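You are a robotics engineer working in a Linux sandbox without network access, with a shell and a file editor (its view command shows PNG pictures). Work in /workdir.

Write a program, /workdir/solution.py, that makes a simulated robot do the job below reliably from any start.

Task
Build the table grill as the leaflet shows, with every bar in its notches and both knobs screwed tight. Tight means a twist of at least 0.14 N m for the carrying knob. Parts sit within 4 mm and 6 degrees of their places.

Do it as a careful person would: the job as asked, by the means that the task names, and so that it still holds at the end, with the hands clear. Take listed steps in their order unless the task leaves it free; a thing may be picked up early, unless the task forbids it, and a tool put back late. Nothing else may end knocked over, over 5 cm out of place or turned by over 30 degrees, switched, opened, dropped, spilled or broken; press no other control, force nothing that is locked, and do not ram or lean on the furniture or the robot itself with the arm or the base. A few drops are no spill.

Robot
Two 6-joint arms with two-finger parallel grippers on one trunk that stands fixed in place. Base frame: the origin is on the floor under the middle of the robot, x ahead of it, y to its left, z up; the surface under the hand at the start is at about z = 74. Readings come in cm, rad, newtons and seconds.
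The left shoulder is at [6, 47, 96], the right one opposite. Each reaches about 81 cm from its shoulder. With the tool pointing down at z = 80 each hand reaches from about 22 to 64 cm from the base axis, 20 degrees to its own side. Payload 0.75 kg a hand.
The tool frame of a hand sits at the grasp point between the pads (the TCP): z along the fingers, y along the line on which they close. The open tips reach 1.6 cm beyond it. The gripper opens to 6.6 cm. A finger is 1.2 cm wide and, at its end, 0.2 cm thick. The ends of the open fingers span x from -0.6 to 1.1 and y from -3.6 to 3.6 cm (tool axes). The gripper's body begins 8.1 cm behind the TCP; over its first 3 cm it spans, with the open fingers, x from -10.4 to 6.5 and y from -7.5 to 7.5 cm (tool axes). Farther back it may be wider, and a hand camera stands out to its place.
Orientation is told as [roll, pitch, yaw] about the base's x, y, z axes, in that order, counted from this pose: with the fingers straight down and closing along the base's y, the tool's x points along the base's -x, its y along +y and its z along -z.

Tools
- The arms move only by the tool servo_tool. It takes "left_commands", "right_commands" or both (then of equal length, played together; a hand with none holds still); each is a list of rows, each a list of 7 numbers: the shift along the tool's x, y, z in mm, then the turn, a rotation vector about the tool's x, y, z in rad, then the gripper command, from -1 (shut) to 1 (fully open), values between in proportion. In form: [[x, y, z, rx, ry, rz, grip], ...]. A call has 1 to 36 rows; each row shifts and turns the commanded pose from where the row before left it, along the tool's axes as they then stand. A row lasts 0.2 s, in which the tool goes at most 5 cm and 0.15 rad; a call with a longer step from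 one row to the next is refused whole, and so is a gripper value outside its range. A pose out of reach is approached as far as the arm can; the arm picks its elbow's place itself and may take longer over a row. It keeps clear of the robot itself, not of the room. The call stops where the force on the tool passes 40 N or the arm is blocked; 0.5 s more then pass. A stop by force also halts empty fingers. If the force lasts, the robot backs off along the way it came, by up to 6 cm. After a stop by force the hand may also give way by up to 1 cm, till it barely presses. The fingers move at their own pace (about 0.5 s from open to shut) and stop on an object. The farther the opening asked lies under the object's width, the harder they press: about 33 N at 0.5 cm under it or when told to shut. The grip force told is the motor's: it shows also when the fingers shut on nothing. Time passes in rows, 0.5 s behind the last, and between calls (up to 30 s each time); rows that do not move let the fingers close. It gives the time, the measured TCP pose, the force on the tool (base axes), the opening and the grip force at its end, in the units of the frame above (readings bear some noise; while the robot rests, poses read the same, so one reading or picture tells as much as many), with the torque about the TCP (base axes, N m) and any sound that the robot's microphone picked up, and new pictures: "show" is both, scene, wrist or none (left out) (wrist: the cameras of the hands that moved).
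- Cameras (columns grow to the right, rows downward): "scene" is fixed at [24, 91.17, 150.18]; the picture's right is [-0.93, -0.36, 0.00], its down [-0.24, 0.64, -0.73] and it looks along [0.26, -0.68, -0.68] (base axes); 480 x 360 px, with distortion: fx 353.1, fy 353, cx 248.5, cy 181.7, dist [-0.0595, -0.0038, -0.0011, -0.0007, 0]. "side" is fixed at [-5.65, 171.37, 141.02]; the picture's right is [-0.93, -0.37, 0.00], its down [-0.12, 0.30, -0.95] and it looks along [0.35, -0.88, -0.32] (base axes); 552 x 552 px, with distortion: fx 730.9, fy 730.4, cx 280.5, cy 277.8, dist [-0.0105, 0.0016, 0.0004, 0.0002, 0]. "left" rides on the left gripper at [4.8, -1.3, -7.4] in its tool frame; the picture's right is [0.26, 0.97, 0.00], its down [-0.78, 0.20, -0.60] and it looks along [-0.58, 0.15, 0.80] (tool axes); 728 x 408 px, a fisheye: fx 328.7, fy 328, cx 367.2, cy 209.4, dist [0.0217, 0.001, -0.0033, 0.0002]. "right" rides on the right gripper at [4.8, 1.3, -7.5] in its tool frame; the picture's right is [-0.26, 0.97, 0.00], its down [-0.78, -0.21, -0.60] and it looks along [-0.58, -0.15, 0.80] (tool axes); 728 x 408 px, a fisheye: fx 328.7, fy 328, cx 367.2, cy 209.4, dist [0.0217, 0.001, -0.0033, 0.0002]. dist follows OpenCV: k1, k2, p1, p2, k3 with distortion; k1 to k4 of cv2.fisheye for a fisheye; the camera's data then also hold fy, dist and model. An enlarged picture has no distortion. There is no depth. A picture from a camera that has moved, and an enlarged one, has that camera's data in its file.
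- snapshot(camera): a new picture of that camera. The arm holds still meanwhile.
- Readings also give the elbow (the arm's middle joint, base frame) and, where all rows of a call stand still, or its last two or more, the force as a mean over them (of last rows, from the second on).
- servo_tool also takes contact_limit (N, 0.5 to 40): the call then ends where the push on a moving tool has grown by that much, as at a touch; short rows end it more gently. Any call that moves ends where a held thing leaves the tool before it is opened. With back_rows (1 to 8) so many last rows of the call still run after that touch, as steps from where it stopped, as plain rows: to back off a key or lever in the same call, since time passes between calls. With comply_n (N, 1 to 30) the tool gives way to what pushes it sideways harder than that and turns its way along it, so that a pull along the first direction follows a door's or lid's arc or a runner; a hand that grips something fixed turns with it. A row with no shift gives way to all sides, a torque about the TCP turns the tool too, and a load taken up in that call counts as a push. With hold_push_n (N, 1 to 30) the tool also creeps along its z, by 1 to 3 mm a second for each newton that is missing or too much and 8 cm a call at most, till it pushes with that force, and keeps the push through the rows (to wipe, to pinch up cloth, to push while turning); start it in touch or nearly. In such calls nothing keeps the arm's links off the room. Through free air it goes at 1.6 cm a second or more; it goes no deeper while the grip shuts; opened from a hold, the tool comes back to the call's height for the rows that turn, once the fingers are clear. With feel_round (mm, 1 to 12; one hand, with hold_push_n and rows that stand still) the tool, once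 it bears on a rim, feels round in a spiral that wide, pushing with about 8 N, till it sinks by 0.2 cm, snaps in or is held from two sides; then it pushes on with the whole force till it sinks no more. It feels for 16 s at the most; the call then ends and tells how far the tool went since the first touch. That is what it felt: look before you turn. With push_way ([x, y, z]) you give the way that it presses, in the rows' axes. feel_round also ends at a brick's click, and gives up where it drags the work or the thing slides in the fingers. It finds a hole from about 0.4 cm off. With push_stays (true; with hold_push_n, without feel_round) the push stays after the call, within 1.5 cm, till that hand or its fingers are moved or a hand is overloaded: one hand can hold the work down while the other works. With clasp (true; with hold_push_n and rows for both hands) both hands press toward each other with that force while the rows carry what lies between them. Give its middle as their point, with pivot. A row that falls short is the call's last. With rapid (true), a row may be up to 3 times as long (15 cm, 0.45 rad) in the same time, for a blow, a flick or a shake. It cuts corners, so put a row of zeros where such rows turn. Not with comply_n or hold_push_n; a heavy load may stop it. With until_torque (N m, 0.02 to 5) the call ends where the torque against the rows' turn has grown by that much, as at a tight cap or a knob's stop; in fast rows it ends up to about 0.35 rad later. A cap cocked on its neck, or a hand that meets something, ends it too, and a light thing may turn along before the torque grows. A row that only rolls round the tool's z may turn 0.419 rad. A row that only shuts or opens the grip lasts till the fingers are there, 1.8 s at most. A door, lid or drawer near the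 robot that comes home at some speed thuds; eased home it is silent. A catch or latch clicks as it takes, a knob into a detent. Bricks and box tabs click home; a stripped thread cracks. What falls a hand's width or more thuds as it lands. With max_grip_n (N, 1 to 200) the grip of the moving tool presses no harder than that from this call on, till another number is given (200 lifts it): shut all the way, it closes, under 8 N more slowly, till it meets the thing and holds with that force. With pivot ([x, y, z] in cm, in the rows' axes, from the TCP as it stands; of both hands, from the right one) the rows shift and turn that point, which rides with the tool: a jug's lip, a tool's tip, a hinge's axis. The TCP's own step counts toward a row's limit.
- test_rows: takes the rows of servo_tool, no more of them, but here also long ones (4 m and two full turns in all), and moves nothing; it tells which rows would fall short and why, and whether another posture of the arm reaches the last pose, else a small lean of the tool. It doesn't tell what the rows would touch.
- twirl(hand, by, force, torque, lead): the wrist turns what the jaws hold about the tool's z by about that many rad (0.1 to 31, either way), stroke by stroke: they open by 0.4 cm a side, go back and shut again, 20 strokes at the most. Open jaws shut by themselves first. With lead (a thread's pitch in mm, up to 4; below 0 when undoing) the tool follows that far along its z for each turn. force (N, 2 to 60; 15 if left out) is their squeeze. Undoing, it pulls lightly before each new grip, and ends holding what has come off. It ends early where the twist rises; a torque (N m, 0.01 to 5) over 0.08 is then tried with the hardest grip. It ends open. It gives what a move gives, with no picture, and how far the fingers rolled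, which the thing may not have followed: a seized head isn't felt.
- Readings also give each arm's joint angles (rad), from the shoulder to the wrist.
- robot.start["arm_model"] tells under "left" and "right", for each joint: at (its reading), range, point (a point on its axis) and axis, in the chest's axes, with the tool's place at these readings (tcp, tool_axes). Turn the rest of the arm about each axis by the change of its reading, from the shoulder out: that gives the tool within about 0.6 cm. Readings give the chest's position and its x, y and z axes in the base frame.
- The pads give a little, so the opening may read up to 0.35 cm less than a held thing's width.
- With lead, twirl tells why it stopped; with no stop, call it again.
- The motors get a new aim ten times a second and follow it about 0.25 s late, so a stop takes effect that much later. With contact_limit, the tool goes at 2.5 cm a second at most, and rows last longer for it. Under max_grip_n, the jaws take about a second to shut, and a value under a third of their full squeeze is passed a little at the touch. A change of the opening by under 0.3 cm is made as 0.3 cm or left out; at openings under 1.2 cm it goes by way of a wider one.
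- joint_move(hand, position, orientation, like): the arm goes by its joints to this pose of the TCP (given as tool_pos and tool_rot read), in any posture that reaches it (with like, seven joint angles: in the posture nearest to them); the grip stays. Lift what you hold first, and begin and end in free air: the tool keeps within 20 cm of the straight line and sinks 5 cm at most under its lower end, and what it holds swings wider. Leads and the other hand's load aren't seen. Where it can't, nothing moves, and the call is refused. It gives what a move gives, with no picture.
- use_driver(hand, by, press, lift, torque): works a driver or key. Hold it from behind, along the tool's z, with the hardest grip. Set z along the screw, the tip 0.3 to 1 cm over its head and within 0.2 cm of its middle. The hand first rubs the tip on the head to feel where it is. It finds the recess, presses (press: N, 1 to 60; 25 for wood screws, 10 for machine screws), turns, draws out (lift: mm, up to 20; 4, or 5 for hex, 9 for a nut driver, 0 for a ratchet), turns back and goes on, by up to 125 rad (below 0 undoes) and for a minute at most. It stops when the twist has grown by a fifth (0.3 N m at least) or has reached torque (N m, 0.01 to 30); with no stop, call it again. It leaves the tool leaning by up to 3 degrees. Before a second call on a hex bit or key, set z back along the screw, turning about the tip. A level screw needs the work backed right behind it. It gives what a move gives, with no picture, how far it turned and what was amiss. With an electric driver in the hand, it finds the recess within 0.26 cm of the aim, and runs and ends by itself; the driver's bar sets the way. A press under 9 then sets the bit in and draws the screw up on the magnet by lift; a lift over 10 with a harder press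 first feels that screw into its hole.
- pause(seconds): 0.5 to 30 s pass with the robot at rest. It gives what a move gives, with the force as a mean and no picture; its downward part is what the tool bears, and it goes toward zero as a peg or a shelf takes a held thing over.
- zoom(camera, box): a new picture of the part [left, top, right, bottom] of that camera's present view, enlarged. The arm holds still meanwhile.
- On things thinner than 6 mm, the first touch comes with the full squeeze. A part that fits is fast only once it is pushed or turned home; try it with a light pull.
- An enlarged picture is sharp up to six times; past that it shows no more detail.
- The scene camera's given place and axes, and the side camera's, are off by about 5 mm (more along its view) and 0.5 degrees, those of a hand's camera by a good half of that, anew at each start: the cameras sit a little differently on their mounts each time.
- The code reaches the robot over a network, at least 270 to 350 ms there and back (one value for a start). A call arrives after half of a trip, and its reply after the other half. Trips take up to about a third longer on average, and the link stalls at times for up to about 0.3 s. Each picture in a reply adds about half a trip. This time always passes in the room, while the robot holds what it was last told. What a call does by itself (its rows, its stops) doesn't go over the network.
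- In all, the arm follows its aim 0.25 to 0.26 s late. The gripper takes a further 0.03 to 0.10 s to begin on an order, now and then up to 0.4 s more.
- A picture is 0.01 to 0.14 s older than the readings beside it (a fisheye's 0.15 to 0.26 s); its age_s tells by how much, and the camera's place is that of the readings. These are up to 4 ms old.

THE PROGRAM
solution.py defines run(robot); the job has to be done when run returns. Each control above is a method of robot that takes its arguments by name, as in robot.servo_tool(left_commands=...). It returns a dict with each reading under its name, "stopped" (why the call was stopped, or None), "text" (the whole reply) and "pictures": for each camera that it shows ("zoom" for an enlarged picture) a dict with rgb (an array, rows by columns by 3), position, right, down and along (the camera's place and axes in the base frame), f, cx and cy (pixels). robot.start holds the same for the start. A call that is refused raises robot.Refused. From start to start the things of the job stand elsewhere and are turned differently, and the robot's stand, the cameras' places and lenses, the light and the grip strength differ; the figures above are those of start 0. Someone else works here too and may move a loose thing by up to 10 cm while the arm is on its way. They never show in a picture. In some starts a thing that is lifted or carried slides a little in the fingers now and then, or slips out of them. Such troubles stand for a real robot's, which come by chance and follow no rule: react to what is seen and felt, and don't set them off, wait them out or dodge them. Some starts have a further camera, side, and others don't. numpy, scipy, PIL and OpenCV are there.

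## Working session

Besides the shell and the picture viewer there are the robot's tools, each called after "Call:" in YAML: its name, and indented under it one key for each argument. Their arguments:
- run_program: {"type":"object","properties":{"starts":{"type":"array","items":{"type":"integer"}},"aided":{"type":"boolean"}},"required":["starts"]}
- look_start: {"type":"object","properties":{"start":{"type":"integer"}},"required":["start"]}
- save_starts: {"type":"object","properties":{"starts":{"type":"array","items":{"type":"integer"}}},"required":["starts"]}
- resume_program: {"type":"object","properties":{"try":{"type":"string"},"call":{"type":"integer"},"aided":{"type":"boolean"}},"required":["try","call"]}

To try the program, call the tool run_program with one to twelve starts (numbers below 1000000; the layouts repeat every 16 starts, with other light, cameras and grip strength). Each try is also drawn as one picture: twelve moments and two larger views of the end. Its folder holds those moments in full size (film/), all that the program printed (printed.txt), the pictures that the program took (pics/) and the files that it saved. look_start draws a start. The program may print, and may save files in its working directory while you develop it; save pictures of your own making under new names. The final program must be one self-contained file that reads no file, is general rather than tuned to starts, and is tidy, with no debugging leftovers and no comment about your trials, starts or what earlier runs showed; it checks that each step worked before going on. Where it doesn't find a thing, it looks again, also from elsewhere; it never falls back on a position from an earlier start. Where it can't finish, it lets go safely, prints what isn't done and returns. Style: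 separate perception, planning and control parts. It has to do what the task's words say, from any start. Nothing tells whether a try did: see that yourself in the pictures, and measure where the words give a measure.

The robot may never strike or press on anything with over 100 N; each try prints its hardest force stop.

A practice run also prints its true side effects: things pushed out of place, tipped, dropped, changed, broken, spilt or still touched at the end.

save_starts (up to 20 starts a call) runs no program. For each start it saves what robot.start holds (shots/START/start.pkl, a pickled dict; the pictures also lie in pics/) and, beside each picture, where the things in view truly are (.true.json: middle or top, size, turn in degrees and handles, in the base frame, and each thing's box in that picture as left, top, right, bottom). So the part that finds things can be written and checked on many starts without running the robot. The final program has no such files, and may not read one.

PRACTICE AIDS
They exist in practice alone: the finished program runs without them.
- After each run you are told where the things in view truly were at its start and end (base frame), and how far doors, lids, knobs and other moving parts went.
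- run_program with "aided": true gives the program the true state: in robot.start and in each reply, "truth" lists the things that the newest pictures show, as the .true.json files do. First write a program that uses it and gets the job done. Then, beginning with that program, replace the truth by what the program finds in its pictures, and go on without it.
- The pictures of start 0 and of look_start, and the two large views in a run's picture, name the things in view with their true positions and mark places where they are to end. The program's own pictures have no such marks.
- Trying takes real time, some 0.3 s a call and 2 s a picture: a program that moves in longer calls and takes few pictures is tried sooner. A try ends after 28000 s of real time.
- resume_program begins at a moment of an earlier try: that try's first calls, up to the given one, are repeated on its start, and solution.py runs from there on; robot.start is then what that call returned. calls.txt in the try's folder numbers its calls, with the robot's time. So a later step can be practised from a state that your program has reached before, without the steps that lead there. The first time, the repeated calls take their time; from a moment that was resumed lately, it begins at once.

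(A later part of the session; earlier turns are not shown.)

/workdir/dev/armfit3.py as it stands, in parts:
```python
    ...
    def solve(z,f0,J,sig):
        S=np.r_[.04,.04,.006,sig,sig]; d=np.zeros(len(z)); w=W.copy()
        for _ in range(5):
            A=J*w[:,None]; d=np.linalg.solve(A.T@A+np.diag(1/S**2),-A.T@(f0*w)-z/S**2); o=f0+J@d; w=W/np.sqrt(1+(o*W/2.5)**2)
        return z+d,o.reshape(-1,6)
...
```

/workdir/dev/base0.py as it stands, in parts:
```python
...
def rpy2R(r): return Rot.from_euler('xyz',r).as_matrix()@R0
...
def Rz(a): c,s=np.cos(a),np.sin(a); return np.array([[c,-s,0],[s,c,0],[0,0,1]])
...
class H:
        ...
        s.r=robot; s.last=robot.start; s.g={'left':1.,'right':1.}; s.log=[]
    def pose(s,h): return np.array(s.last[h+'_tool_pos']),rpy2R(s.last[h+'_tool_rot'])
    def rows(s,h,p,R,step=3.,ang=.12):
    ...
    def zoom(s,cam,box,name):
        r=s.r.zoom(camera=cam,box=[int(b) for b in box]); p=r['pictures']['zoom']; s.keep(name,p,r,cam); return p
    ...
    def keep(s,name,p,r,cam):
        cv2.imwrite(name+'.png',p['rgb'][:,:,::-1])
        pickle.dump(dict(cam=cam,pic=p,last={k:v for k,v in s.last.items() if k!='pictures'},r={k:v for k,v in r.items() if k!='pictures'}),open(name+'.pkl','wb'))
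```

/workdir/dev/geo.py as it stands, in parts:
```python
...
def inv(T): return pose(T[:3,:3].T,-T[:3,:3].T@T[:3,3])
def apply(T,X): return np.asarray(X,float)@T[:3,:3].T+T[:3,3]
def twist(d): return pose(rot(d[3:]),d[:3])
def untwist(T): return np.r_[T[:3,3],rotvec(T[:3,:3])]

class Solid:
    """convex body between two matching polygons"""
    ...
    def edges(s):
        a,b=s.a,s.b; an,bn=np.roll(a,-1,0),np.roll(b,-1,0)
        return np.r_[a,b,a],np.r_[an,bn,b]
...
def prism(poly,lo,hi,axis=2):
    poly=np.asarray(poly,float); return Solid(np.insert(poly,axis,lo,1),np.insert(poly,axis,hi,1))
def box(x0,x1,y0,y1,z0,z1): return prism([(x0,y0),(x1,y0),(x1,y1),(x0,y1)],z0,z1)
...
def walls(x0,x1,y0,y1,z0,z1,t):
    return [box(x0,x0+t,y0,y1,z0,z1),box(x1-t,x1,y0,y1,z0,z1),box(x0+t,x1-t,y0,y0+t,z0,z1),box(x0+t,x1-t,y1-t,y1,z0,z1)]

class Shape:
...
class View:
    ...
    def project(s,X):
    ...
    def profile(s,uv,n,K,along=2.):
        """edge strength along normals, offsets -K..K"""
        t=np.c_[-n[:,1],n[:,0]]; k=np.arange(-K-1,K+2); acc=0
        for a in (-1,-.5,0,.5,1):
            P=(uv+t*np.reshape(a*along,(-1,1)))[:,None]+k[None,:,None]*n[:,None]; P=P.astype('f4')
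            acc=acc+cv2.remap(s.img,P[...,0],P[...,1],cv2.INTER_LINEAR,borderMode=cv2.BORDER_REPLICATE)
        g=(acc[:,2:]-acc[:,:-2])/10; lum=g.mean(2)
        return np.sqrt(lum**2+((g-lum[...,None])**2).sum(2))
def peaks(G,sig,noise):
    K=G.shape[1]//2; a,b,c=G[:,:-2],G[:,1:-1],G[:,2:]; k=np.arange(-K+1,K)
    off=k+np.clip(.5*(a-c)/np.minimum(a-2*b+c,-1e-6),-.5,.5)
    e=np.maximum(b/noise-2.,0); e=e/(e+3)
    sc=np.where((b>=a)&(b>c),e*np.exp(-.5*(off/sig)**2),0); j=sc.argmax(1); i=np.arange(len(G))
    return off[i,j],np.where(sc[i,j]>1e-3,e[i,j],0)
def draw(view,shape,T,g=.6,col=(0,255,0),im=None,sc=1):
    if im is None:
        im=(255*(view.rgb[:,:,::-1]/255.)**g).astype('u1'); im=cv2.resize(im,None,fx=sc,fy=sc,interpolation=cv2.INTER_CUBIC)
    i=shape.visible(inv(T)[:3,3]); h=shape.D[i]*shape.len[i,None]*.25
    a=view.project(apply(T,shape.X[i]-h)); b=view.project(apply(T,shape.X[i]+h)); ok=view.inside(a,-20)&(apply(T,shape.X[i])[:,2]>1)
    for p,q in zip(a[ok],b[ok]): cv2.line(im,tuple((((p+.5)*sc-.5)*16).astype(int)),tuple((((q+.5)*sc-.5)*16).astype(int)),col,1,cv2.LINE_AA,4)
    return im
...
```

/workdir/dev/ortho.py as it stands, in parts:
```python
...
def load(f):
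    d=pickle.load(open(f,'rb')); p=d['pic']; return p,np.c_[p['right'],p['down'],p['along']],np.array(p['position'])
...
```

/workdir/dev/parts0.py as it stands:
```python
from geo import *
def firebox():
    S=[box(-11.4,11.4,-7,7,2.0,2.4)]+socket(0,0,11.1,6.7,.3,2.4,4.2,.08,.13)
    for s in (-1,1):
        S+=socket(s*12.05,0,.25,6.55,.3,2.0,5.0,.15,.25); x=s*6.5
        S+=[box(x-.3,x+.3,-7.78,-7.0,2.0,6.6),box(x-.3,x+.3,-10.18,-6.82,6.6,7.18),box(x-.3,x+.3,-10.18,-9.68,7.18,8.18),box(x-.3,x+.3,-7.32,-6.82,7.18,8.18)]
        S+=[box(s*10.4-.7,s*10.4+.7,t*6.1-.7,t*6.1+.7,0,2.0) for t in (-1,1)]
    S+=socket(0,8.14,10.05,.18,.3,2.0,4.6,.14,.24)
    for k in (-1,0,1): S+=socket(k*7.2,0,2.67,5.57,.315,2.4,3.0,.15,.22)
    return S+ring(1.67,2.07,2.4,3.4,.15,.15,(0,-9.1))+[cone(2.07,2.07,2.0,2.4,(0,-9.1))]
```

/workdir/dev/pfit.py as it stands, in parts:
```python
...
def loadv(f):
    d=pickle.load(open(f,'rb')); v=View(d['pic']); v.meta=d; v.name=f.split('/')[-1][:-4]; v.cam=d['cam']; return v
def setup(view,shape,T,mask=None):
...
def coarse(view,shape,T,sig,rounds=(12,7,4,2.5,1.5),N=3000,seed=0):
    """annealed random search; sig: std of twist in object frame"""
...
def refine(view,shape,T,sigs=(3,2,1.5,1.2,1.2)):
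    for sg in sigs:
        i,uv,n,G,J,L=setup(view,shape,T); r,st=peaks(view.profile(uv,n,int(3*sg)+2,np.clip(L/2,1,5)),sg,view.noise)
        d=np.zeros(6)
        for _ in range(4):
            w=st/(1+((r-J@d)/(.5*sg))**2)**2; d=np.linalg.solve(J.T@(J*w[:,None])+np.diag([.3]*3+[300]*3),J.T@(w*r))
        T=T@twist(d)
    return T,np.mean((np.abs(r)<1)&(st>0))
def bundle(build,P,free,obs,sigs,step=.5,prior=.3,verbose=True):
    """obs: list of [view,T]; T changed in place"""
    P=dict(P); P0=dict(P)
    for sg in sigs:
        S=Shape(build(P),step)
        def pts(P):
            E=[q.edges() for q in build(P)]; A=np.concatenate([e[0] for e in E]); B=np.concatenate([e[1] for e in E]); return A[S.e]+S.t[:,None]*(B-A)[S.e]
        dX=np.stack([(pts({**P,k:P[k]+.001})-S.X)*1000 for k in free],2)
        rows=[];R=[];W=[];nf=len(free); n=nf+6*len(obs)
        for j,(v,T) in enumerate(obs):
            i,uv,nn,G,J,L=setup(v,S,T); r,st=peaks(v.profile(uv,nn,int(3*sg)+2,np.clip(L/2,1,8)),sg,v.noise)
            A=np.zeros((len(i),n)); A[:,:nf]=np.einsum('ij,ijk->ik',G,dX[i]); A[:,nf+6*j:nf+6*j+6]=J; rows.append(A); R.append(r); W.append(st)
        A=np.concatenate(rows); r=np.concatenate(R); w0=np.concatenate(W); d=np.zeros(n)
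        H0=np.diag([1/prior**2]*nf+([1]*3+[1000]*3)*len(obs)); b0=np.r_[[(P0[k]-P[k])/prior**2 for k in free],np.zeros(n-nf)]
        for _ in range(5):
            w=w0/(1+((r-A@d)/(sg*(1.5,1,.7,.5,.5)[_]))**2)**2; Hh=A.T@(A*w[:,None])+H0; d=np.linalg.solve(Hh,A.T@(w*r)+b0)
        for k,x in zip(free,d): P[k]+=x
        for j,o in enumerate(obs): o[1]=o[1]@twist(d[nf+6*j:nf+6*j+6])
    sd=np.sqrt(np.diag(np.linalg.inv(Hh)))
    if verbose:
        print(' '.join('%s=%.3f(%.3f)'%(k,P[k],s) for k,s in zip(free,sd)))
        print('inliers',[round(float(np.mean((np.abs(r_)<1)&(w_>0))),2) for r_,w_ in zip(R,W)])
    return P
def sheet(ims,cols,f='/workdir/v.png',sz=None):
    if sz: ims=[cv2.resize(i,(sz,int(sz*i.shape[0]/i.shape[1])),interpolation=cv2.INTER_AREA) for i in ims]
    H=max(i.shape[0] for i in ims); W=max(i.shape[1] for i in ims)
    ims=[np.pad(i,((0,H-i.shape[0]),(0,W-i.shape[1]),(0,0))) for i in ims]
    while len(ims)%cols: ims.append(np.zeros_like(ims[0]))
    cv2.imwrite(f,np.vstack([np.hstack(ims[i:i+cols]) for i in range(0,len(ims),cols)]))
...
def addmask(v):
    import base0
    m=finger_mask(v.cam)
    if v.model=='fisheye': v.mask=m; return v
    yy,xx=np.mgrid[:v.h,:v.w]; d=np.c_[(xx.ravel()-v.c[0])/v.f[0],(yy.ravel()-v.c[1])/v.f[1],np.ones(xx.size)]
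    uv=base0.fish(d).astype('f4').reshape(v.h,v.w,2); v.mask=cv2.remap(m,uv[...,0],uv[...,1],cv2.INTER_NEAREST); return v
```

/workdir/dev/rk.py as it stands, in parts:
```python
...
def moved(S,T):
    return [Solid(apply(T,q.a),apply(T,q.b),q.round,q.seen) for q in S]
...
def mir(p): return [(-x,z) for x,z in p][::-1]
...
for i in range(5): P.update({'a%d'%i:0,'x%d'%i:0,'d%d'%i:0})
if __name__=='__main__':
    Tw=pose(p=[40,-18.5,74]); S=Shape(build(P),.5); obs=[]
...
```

View /workdir/v.png

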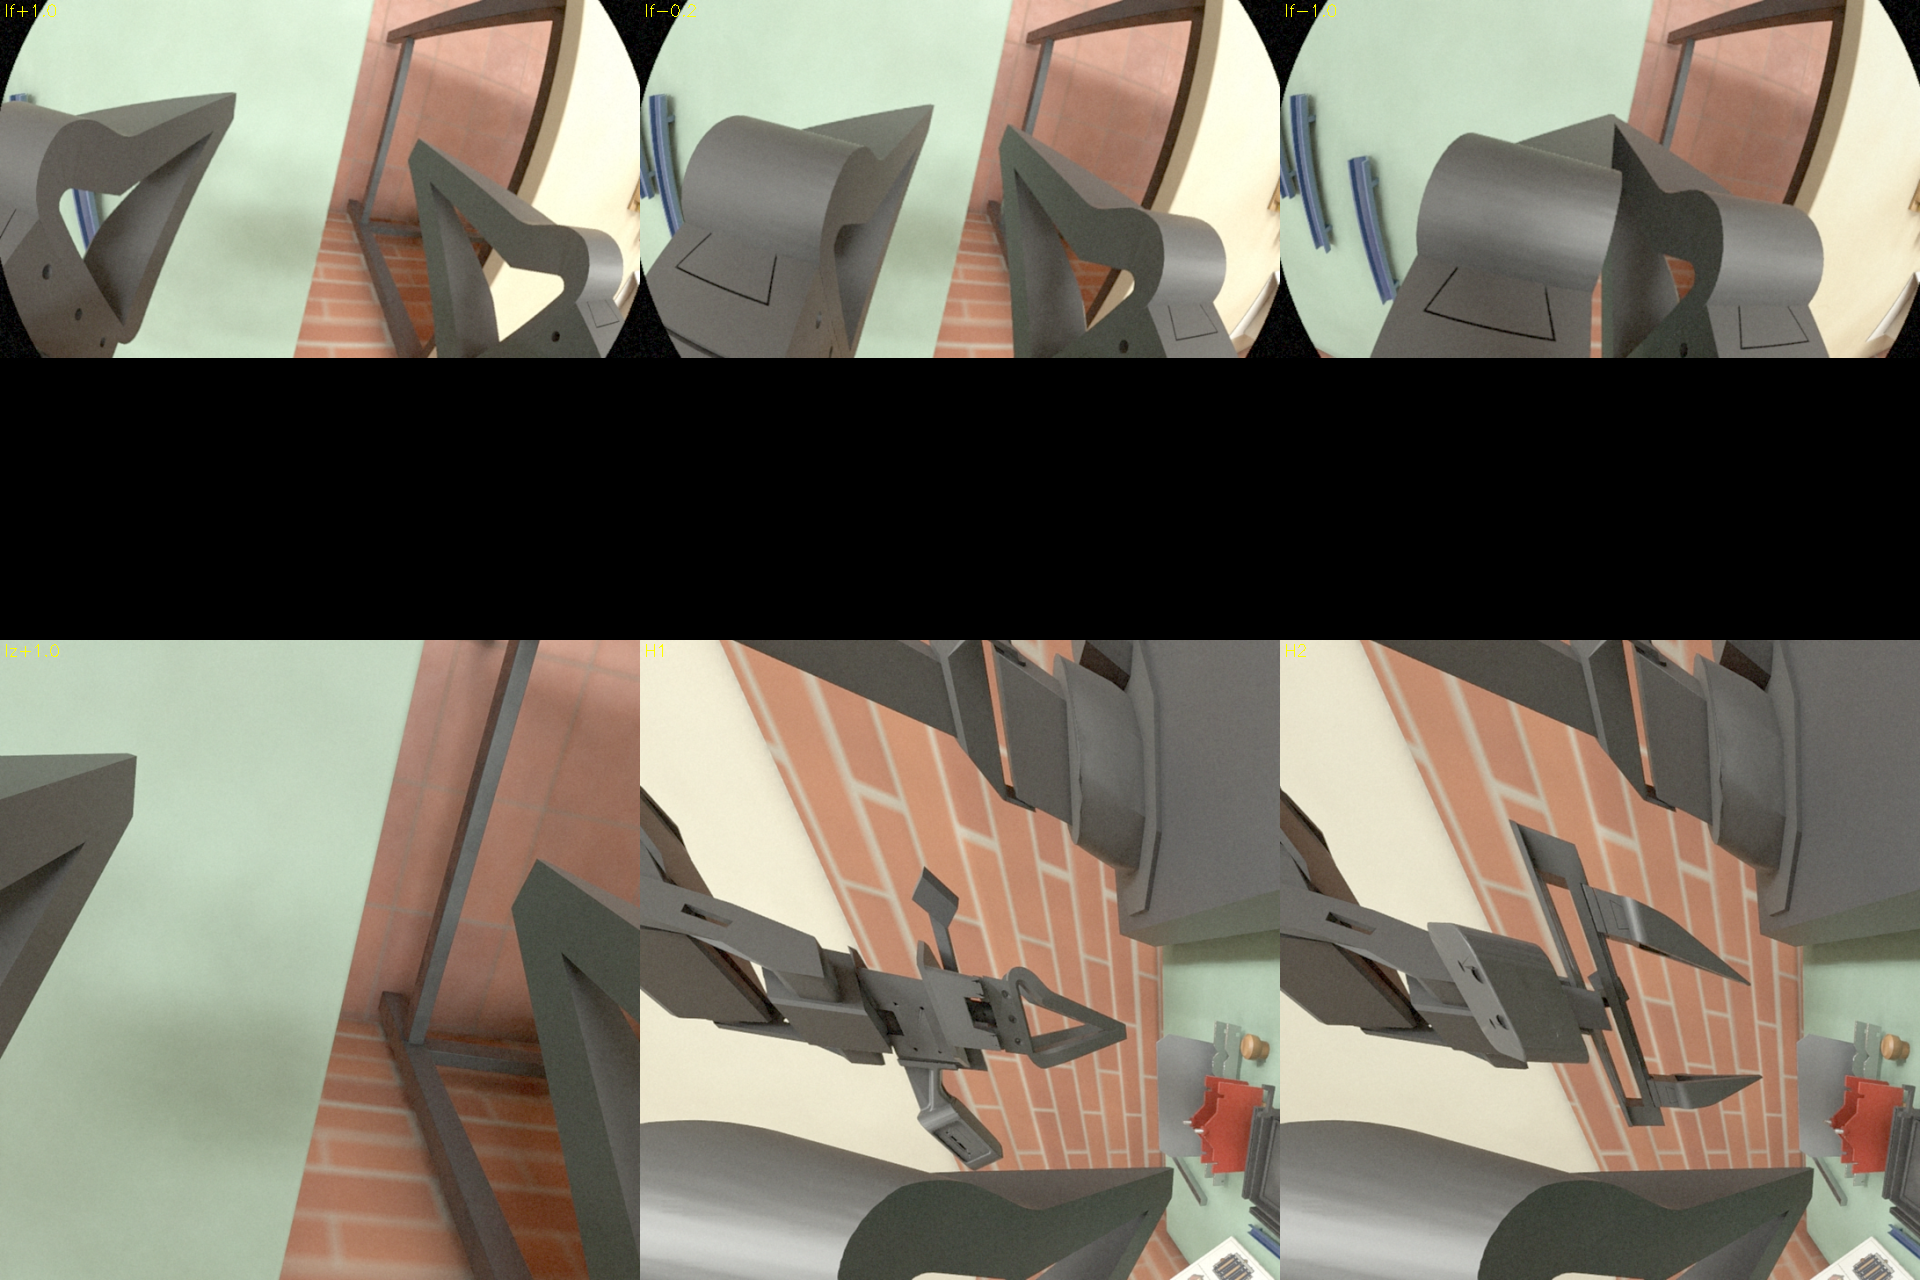

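```bash
cd /workdir/dev && cat > fg.py <<'EOF'
from pfit import *
from base0 import rpy2R
ims=[]
def tool(v,h): L=v.meta['last']; return pose(rpy2R(L[h+'_tool_rot']),L[h+'_tool_pos'])
def rect(v,T,o,ex,ey,xr,yr,ppc=50):
    xs=np.arange(xr[0],xr[1],1/ppc); ys=np.arange(yr[0],yr[1],1/ppc)
    X=np.array(o)+xs[None,:,None]*np.array(ex)+ys[:,None,None]*np.array(ey); uv=v.project(apply(T,X)).astype('f4')
    im=cv2.remap(v.rgb[:,:,::-1],uv[...,0],uv[...,1],cv2.INTER_CUBIC); im=(255*(im/255.)**.55).astype('u1'); ov=im.copy()
    for x in np.arange(np.ceil(xr[0]),xr[1]): k=int((x-xr[0])*ppc); cv2.line(ov,(k,0),(k,9999),(255,255,0)); cv2.putText(im,'%g'%x,(k+2,12),0,.45,(0,0,255),2)
    for y in np.arange(np.ceil(yr[0]),yr[1]): k=int((y-yr[0])*ppc); cv2.line(ov,(0,k),(9999,k),(255,255,0)); cv2.putText(im,'%g'%y,(2,k-2),0,.45,(0,0,255),2)
    return cv2.addWeighted(im,.75,ov,.25,0)
if __name__=='__main__':
    for n,h,y in (('lf+1.0','left',3.3),('rf+1.0','right',-3.3)):
        v=loadv(f'/workdir/runs/007_start3/{n}.pkl'); T=inv(v.T)@tool(v,h); ims.append(rect(v,T,[0,y,0],[1,0,0],[0,0,1],(-4,5),(-9,3)))
    v=loadv('/workdir/runs/007_start3/H1.pkl'); T=inv(v.T)@tool(v,'right'); print(v.cam,inv(T)[:3,3]); ims.append(rect(v,T,[0,0,0],[1,0,0],[0,0,1],(-14,12),(-26,4),20))
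    v=loadv('/workdir/runs/007_start3/H2.pkl'); T=inv(v.T)@tool(v,'right'); print(inv(T)[:3,3]); ims.append(rect(v,T,[0,0,0],[0,1,0],[0,0,1],(-11,11),(-26,4),20))
    sheet(ims,4)
EOF
python3 fg.py
```

```text
left [ 2.01552217 35.60970916 -7.73838382]
[-35.55039643   1.9646806   -7.30413884]
```

View /workdir/v.png

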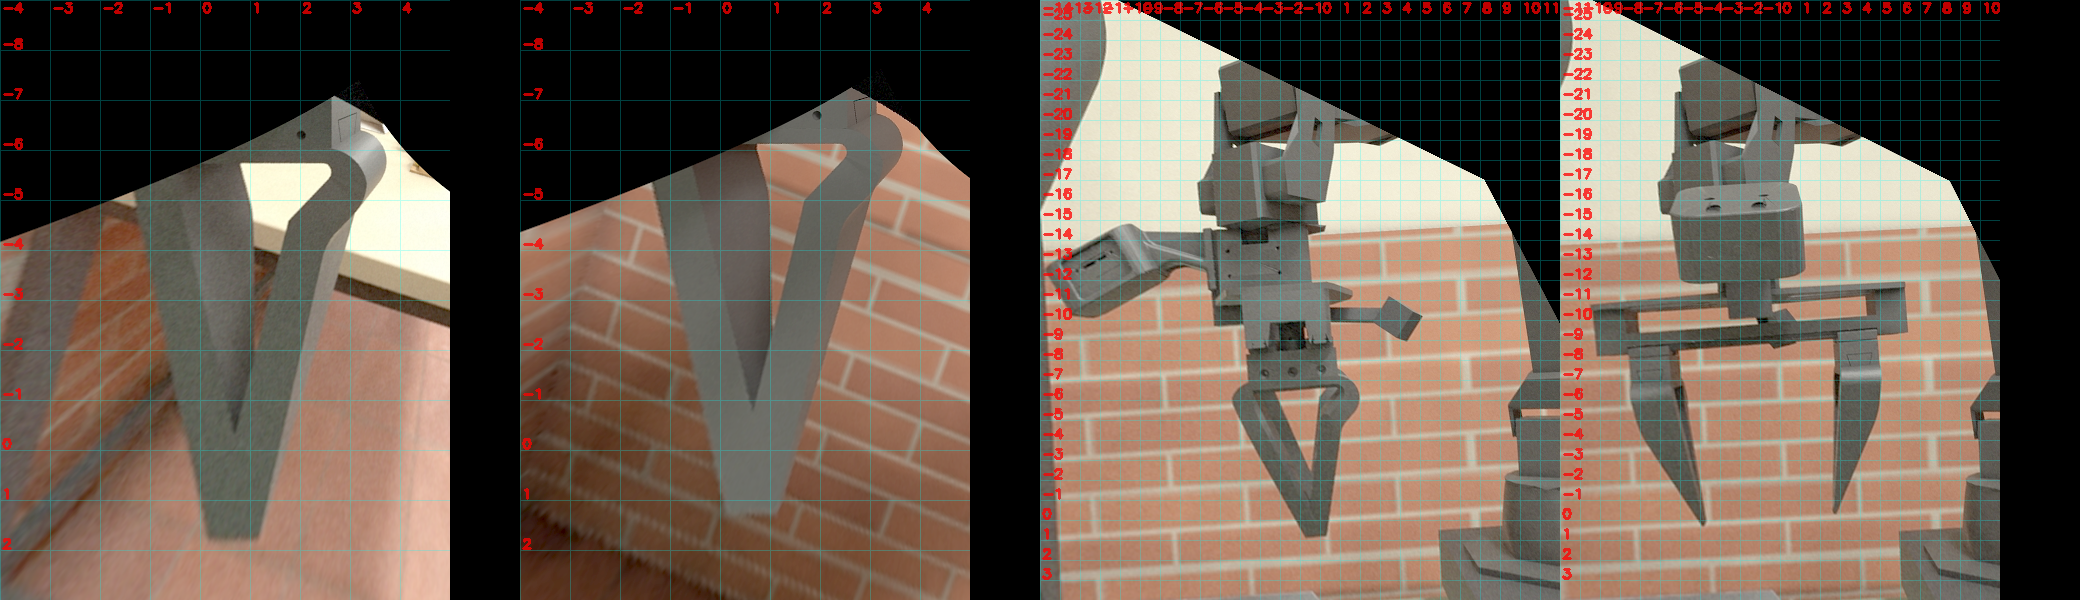

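```bash
cd /workdir/dev && cat > fg2.py <<'EOF'
from fg import *
from rk import moved
def fingers(P,gap):
    S=[]; zt,zb=1.6,-3.
    for s in (-1,1):
        y=lambda z,t=0: s*(gap/2+P['y0']+P['sl']*(zt-z)/4.6+t)
        a=[(P['xa'],y(zt),zt),(P['xb'],y(zt),zt),(P['xc'],y(zb),zb),(P['xd'],y(zb),zb)]
        b=[(P['xa'],y(zt,P['t0']),zt),(P['xb'],y(zt,P['t0']),zt),(P['xc']+P['dc'],y(zb,P['t1']),zb),(P['xd'],y(zb,P['t1']),zb)]
        w=[(P['xw'],P['zw']),(P['xe'],zb),(P['xf'],zb)]
        S+=[Solid(a,b),Solid([(x,y(z,-.012),z) for x,z in w],[(x,y(z,.05),z) for x,z in w])]
        S+=[Solid([(2.3,y(-3),-3),(-1.1,y(-3),-3),(-2.6,y(-6),-6),(3,y(-6),-6)],[(2.3,y(-3,1.9),-3),(-1.1,y(-3,1.9),-3),(-2.6,y(-6,2.1),-6),(3,y(-6,2.1),-6)],seen=False),
            Solid(*[[(x,y(-5,t),z) for x,z in ((2.3,-4.),(3.1,-4.7),(3.55,-5.5),(3.5,-6.2),(2.8,-7),(2.8,-8.5),(-2,-8.5),(-2,-6))] for t in (0,2.1)],seen=False)]
    return S
def gbundle(build,P,free,views,sigs,step=.25,prior=None,verbose=True):
    P=dict(P); P0=dict(P); prior=prior or {}
    pr=np.array([prior.get(k,.3) for k in free])
    for sg in sigs:
        rows=[];R=[];W=[]
        for v in views:
            S=Shape(build(P,v),step)
            def pts(P):
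                E=[q.edges() for q in build(P,v)]; A=np.concatenate([e[0] for e in E]); B=np.concatenate([e[1] for e in E]); return A[S.e]+S.t[:,None]*(B-A)[S.e]
            i,uv,nn,G,J,L=setup(v,S,np.eye(4)); k=v.keep(S.X[i]) if hasattr(v,'keep') else slice(None); i,uv,nn,G,L=i[k],uv[k],nn[k],G[k],L[k]
            dX=np.stack([(pts({**P,k:P[k]+.0001})-S.X)[i]*10000 for k in free],2)
            s2=sg*(2 if v.model!='fisheye' else 1) if sg>1.5 else sg
            r,st=peaks(v.profile(uv,nn,int(3*s2)+2,np.clip(L/2,1,8)),s2,v.noise); rows.append(np.einsum('ij,ijk->ik',G,dX)*sg/s2); R.append(r*sg/s2); W.append(st)
        A=np.concatenate(rows); r=np.concatenate(R); w0=np.concatenate(W); d=np.zeros(len(free)); b0=np.array([P0[k]-P[k] for k in free])/pr**2
        for _ in range(5):
            w=w0/(1+((r-A@d)/(sg*(1.5,1,.7,.5,.5)[_]))**2)**2; Hh=A.T@(A*w[:,None])+np.diag(pr**-2); d=np.linalg.solve(Hh,A.T@(w*r)+b0)
        for k,x in zip(free,d): P[k]+=x
    sd=np.sqrt(np.diag(np.linalg.inv(Hh)))
    if verbose:
        print(' '.join('%s=%.3f(%.3f)'%(k,P[k],s) for k,s in zip(free,sd))); print('inliers',[round(float(np.mean((np.abs(r_)<1)&(w_>0))),2) for r_,w_ in zip(R,W)])
    return P
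def mount(P,v): return twist([P[v.cam[0]+str(i)]*(1 if i<3 else .02) for i in range(6)])@v.M
def build(P,v): return moved(fingers(P,v.gap),mount(P,v))
P=dict(xa=.1,xb=1.2,xc=2.2,xd=-.9,dc=0,t0=.15,t1=1.5,xw=.65,zw=-.5,xe=1.35,xf=-.1,y0=0,sl=0)
for h in 'lr': P.update({h+str(i):0 for i in range(6)})
if __name__=='__main__':
    V=[]
    for h in ('left','right'):
        for k in 'zf':
            for g in ('+1.0','+0.4','-0.2','-0.8'):
                v=loadv(f'/workdir/runs/007_start3/{h[0]}{k}{g}.pkl'); v.M=inv(v.T)@tool(v,h); v.gap=v.meta['last'][h+'_finger_gap']; v.keep=lambda X,v=v:apply(inv(mount(P,v)),X)[:,2]>-2.8; V.append(v)
    P=gbundle(build,P,[k for k in P if k[0] in 'lr'],[v for v in V if v.model=='fisheye'],[14,10,7,5])
    P=gbundle(build,P,list(P),V,[6,4,3,2,1.5,1.2,1.2],step=.2)
    pickle.dump(P,open('fg_P.pkl','wb'))
    sheet([draw(v,Shape(build(P,v),.2),np.eye(4),.55) for v in [V[i] for i in (0,2,9,11,4,7,12,14)]],4,sz=500)
EOF
export OMP_NUM_THREADS=1; time python3 fg2.py
```

```text
l0=-0.088(0.016) l1=-0.274(0.014) l2=-0.224(0.015) l3=-1.230(0.081) l4=0.038(0.091) l5=0.225(0.049) r0=0.076(0.018) r1=0.051(0.016) r2=-0.481(0.015) r3=-1.134(0.087) r4=-0.196(0.094) r5=-0.447(0.049)
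inliers [0.38, 0.42, 0.42, 0.24, 0.36, 0.42, 0.39, 0.43]
xa=0.318(0.102) xb=1.235(0.101) xc=2.076(0.100) xd=-1.262(0.100) dc=0.037(0.007) t0=0.109(0.011) t1=1.546(0.018) xw=0.662(0.100) zw=-0.496(0.017) xe=1.134(0.100) xf=-0.214(0.100) y0=0.003(0.003) sl=0.406(0.005) l0=-0.151(0.027) l1=-0.444(0.083) l2=0.399(0.057) l3=-1.345(0.182) l4=0.371(0.059) l5=-0.014(0.038) r0=0.109(0.027) r1=-0.052(0.082) r2=0.076(0.057) r3=-1.044(0.181) r4=-0.298(0.054) r5=-0.362(0.035)
inliers [0.32, 0.52, 0.83, 0.77, 0.68, 0.78, 0.77, 0.87, 0.67, 0.75, 0.73, 0.62, 0.78, 0.79, 0.81, 0.77]
real	0m2.892s
user	0m2.799s
sys	0m0.080s
```

View /workdir/v.png

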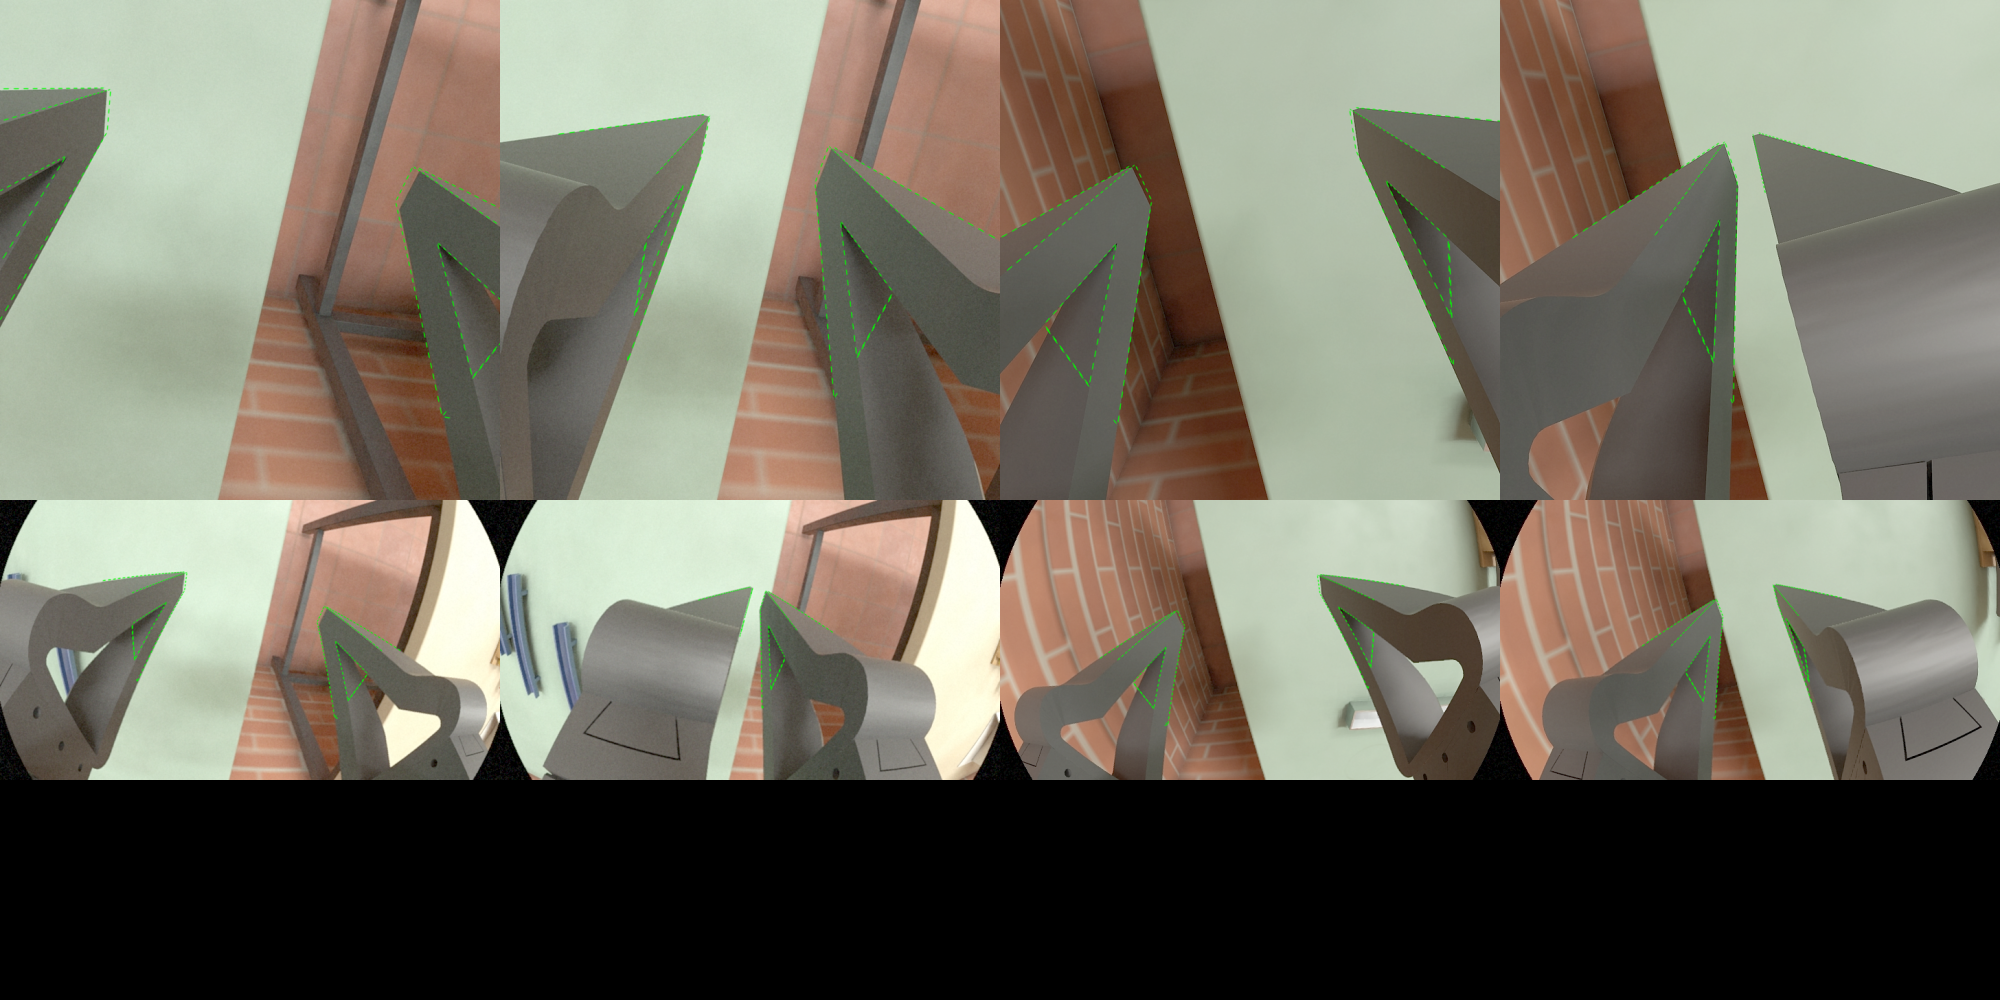

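```bash
cd /workdir/dev && cat > fg3.py <<'EOF'
from fg2 import *
import fg2
P=pickle.load(open('fg_P.pkl','rb')); P.update(g1=0,g2=0,g3=0,g4=0,cu=0,cv=0)
V=[]
def build(P,v): return moved(fingers(P,v.gap+P['g%d'%v.gi]),(twist([0,0,0,P['cv']/328,-P['cu']/328,0]) if v.model=='fisheye' else np.eye(4))@mount(P,v))
for h in ('left','right'):
    for k in 'zf':
        for gi,g in enumerate(('+1.0','+0.4','-0.2','-0.8')):
            v=loadv(f'/workdir/runs/007_start3/{h[0]}{k}{g}.pkl'); v.M=inv(v.T)@tool(v,h); v.gap=v.meta['last'][h+'_finger_gap']; v.gi=gi+1; v.keep=lambda X,v=v:apply(inv(mount(P,v)),X)[:,2]>-2.8; V.append(v)
print([v.gap for v in V[:4]], V[0].pic['f'],V[0].c,V[4].f,V[4].c)
P=gbundle(build,P,[k for k in P if k not in ('g2','g3','g4')],V,[6,4,3,2,1.5,1.2,1.2],step=.2,prior=dict(cu=1,cv=1))
P=gbundle(build,P,[k for k in P if k not in ('g2','g4')],V,[2,1.5,1.2,1.2],step=.2,prior=dict(cu=1,cv=1))
pickle.dump(P,open('fg_P2.pkl','wb'))
M=[]
for s in range(16):
    st=pickle.load(open(f'/workdir/shots/{s}/start.pkl','rb'))
    for h in ('left','right'):
        v=View(st['pictures'][h]); v.cam=h; v.M=inv(v.T)@pose(rpy2R(st[h+'_tool_rot']),st[h+'_tool_pos']); v.gap=st[h+'_finger_gap']; v.gi=1
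        S=Shape(fingers(P,v.gap+P['g1']),.2); k=S.X[:,2]>-2.8
        for a in 'X D out soft convex e t len'.split(): setattr(S,a,getattr(S,a)[k])
        T=coarse(v,S,v.M,[.35,.35,.35,.01,.01,.01]); T,q=refine(v,S,T); d=untwist(inv(v.M)@T); M.append(d)
        print(s,h,round(q,2),d[:3].round(2),np.degrees(d[3:]).round(1),inv(v.M)[:3,3].round(2),v.f,v.c)
M=np.array(M); print(np.median(M[::2],0),np.median(M[1::2],0),M.std(0))
EOF
export OMP_NUM_THREADS=1; time python3 fg3.py
```

```text
[6.6, 4.6, 2.6, 0.6] 687.8 [372.8 362.2] [328.7 328. ] [367.2 209.4]
xa=0.304(0.102) xb=1.319(0.101) xc=2.117(0.100) xd=-1.399(0.100) dc=0.040(0.006) t0=0.162(0.008) t1=1.662(0.018) xw=0.679(0.100) zw=-0.209(0.016) xe=1.170(0.100) xf=-0.356(0.100) y0=0.004(0.003) sl=0.455(0.006) l0=-0.143(0.026) l1=-0.288(0.083) l2=0.207(0.057) l3=-1.399(0.195) l4=0.289(0.060) l5=-0.177(0.039) r0=0.074(0.027) r1=0.124(0.083) r2=-0.138(0.057) r3=-1.009(0.195) r4=-0.039(0.058) r5=-0.251(0.036) g1=0.002(0.005) cu=0.518(0.051) cv=0.476(0.062)
inliers [0.31, 0.53, 0.85, 0.72, 0.7, 0.92, 0.95, 0.96, 0.9, 0.92, 0.88, 0.99, 0.95, 0.96, 0.95, 0.96]
xa=0.303(0.102) xb=1.317(0.101) xc=2.107(0.100) xd=-1.414(0.100) dc=0.039(0.006) t0=0.163(0.008) t1=1.664(0.017) xw=0.673(0.100) zw=-0.206(0.015) xe=1.160(0.100) xf=-0.372(0.100) y0=0.003(0.003) sl=0.458(0.006) l0=-0.136(0.026) l1=-0.297(0.083) l2=0.195(0.057) l3=-1.453(0.194) l4=0.264(0.059) l5=-0.212(0.039) r0=0.067(0.027) r1=0.112(0.083) r2=-0.147(0.057) r3=-1.072(0.194) r4=-0.006(0.057) r5=-0.231(0.036) g1=0.001(0.005) g3=-0.001(0.002) cu=0.522(0.050) cv=0.486(0.062)
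inliers [0.3, 0.52, 0.84, 0.72, 0.73, 0.92, 0.95, 0.96, 0.9, 0.88, 0.88, 0.99, 0.96, 0.96, 0.96, 0.97]
0 left 0.9 [-0.11  0.34  0.42] [-0.1 -1.2 -0. ] [ 4.85 -1.29 -7.4 ] [328.7 328. ] [367.2 209.4]
0 right 0.9 [-0.57  0.39 -0.29] [ 0.2 -1.1 -0.2] [ 4.76  1.37 -7.61] [328.7 328. ] [367.2 209.4]
1 left 0.59 [-0.67  0.5   0.79] [-0.8 -1.8  0.6] [ 4.83 -1.29 -7.44] [328.7 328. ] [367.2 209.4]
1 right 0.38 [ 0.22  0.6  -1.2 ] [-1.7 -1.5 -3.5] [ 4.76  1.32 -7.61] [328.7 328. ] [367.2 209.4]
2 left 0.87 [-0.63 -0.07  0.03] [-0.3 -1.3  0.1] [ 4.87 -1.31 -7.42] [328.7 328. ] [367.2 209.4]
2 right 0.52 [-0.4   0.18  0.51] [-0.4 -1.1 -1.3] [ 4.75  1.37 -7.57] [328.7 328. ] [367.2 209.4]
3 left 0.8 [-0.05 -0.06  0.11] [-0.4 -1.2  0.1] [ 4.87 -1.33 -7.42] [328.7 328. ] [367.2 209.4]
3 right 0.87 [-0.16 -0.03 -0.27] [ 0.5 -0.9 -0.2] [ 4.78  1.33 -7.59] [328.7 328. ] [367.2 209.4]
4 left 0.83 [-0.23 -0.19 -0.18] [ 0.  -1.4  0. ] [ 4.86 -1.32 -7.41] [328.7 328. ] [367.2 209.4]
4 right 0.94 [-0.42  0.41 -0.29] [ 0.2 -1.2 -0.1] [ 4.78  1.33 -7.58] [328.7 328. ] [367.2 209.4]
5 left 0.87 [-0.43  0.02  0.26] [-0.1 -1.1  0.1] [ 4.84 -1.3  -7.41] [328.7 328. ] [367.2 209.4]
5 right 0.97 [-0.4   0.12  0.27] [ 0.2 -0.9  0.4] [ 4.78  1.36 -7.58] [328.7 328. ] [367.2 209.4]
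6 left 0.93 [-0.4  -0.07  0.11] [ 0.2 -1.1  0.4] [ 4.83 -1.32 -7.41] [328.7 328. ] [367.2 209.4]
6 right 0.93 [-0.77 -0.22  0.24] [-0.1 -0.8  0.2] [ 4.76  1.3  -7.59] [328.7 328. ] [367.2 209.4]
7 left 0.87 [-0.37 -0.16  0.24] [-0.1 -1.1  0. ] [ 4.84 -1.3  -7.42] [328.7 328. ] [367.2 209.4]
7 right 0.87 [-0.14  0.49 -0.28] [-0.4 -1.2  0.3] [ 4.78  1.36 -7.58] [328.7 328. ] [367.2 209.4]
8 left 0.94 [-0.5  -0.16  0.49] [-0.  -1.5  0.1] [ 4.84 -1.3  -7.44] [328.7 328. ] [367.2 209.4]
8 right 0.92 [-0.54 -0.03 -0.47] [ 0.1 -1.1  0.2] [ 4.76  1.32 -7.57] [328.7 328. ] [367.2 209.4]
9 left 0.89 [ 0.08 -0.11  0.19] [-0.2 -1.1  0. ] [ 4.94 -1.34 -7.37] [328.7 328. ] [367.2 209.4]
9 right 0.94 [-0.64  0.35 -0.01] [ 0.1 -0.9 -0.1] [ 4.78  1.35 -7.56] [328.7 328. ] [367.2 209.4]
10 left 0.45 [-0.69  0.14  0.81] [ 2.6 -0.1  0.5] [ 4.83 -1.31 -7.42] [328.7 328. ] [367.2 209.4]
10 right 0.95 [-0.6   0.16  0.03] [ 0.2 -0.9 -0.1] [ 4.75  1.32 -7.56] [328.7 328. ] [367.2 209.4]
11 left 0.78 [-0.18 -0.09 -0.1 ] [-0.6 -1.1 -0.1] [ 4.84 -1.3  -7.4 ] [328.7 328. ] [367.2 209.4]
11 right 0.88 [-0.39  0.18 -0.38] [ 0.2 -0.9  0.2] [ 4.77  1.35 -7.59] [328.7 328. ] [367.2 209.4]
12 left 0.81 [-0.34  0.03  0.17] [-0.1 -1.4  0.2] [ 4.85 -1.31 -7.42] [328.7 328. ] [367.2 209.4]
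12 right 0.95 [-0.61 -0.29  0.63] [ 0.2 -1.   0.1] [ 4.79  1.34 -7.56] [328.7 328. ] [367.2 209.4]
13 left 0.89 [-0.35 -0.27 -0.25] [-0.5 -1.4 -0.1] [ 4.82 -1.29 -7.45] [328.7 328. ] [367.2 209.4]
13 right 0.97 [-0.28  0.21 -0.69] [ 0.5 -1.2  0.2] [ 4.79  1.34 -7.6 ] [328.7 328. ] [367.2 209.4]
14 left 0.92 [-0.33 -0.12  0.07] [ 0.2 -1.3  0.2] [ 4.85 -1.31 -7.43] [328.7 328. ] [367.2 209.4]
14 right 0.96 [-0.64  0.01  0.04] [ 0.6 -1.2  0.2] [ 4.78  1.35 -7.56] [328.7 328. ] [367.2 209.4]
15 left 0.89 [-0.6   0.35  0.09] [-0.2 -1.1 -0.1] [ 4.87 -1.32 -7.43] [328.7 328. ] [367.2 209.4]
15 right 0.89 [-0.27  0.02 -0.36] [ 0.6 -0.8  0.4] [ 4.77  1.33 -7.62] [328.7 328. ] [367.2 209.4]
[-0.35690133 -0.07302311  0.14072732 -0.00218558 -0.02057385  0.00174089] [-0.41237032  0.17240935 -0.27284187  0.00395408 -0.01770699  0.00237716] [0.23074847 0.23883873 0.41498166 0.01129445 0.0049646  0.01227329]
real	0m7.570s
user	0m7.206s
sys	0m0.316s
```

```bash
cd /workdir/dev
cat > bg.py <<'EOF'
from pfit import *
from rk import mir
import base0
def bar(P):
    w,L,h,t=.9,7.5,P['h'],P['t']
    side=[(0,P['v0']),(w,P['v0']+w),(w-t,P['v1']+w-t),(0,P['v1'])]; lip=[(w,P['v0']+w),(w,h),(w-t,h),(w-t,P['v1']+w-t)]
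    S=[prism(p,-L,L,1) for p in (side,mir(side),lip,mir(lip))]
    for s in (-1,1):
        half=[(0,0),(P['lw'],0),(P['lw2'],P['v0']+P['lw2']+.05),(0,P['v0']+.05)]
        S+=[prism(p,s*P['ly']-P['lt'],s*P['ly']+P['lt'],1) for p in (half,mir(half))]
    return S
PB=dict(h=1.9,t=.2,v0=.4,v1=.7,lw=.7,lw2=.7,ly=5.45,lt=.2)
def gutter(P):
    return [box(-10,10,-1.1,1.1,P['z0'],P['z1'])]+walls(-10,10,-1.1,1.1,P['z1'],P['h'],P['t'])
PG=dict(z0=0,z1=.15,h=1.7,t=.15)
if __name__=='__main__':
    ims=[]
    for names,f,P,key in (('B0 B1 B2 B4',bar,PB,'grill bar'),('G0 G1 G2',gutter,PG,'grease gutter')):
        S=Shape(f(P),.3); obs=[]
        for n in names.split():
            v=addmask(loadv(f'/workdir/runs/006_start3/{n}.pkl')); best=None
            for t in v.meta['r']['truth']:
                if t['name']!=key: continue
                Tw=pose(base0.Rz(np.radians(t['yaw'])),list(t['centre'][:2])+[74]); T=inv(v.T)@Tw; u=v.project(T[:3,3]); e=np.linalg.norm(u-364)
                if best is None or e<best[0]: best=(e,T)
            T,q=max((refine(v,S,coarse(v,S,best[1],[.8,.8,.4,.025,.025,.04],rounds=(20,12,7,4,2.5),seed=k)) for k in range(8)),key=lambda r:r[1]); obs.append([v,T]); print(n,q,(v.T@T)[:3,3].round(2),(v.T@T)[:3,2].round(3))
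        P=bundle(f,P,list(P),obs,[6,4,3,2,1.5,1.2,1.2],step=.2); S=Shape(f(P),.3); ims+=[draw(v,S,T,.7,(0,0,255)) for v,T in obs]
    sheet([ims[i] for i in (1,2,3,4,5,6)],3,sz=660)
EOF
export OMP_NUM_THREADS=1; time python3 bg.py
```

```text
B0 0.9759358288770054 [52.25 38.1  74.37] [ 0.048 -0.001  0.999]
B1 0.7009345794392523 [58.31 46.45 74.85] [ 0.031 -0.007  1.   ]
B2 0.7772020725388601 [46.78 19.8  73.57] [ 0.024 -0.002  1.   ]
B4 0.8169014084507042 [57.17 46.19 73.15] [0.033 0.041 0.999]
h=1.988(0.118) t=0.207(0.001) v0=0.392(0.118) v1=0.691(0.118) lw=0.663(0.147) lw2=0.745(0.160) ly=5.429(0.051) lt=0.236(0.010)
inliers [0.98, 0.99, 0.82, 0.92]
G0 0.9861111111111112 [ 59.63 -46.26  74.16] [-0.135  0.067  0.989]
G1 0.9139344262295082 [ 57.88 -45.79  75.28] [ 0.002 -0.013  1.   ]
G2 0.8238213399503722 [ 59.45 -46.33  73.39] [-0.033  0.049  0.998]
z0=0.000(0.300) z1=0.001(0.210) h=1.859(0.201) t=0.155(0.002)
inliers [0.99, 0.81, 0.95]
real	0m12.064s
user	0m11.590s
sys	0m0.319s
```

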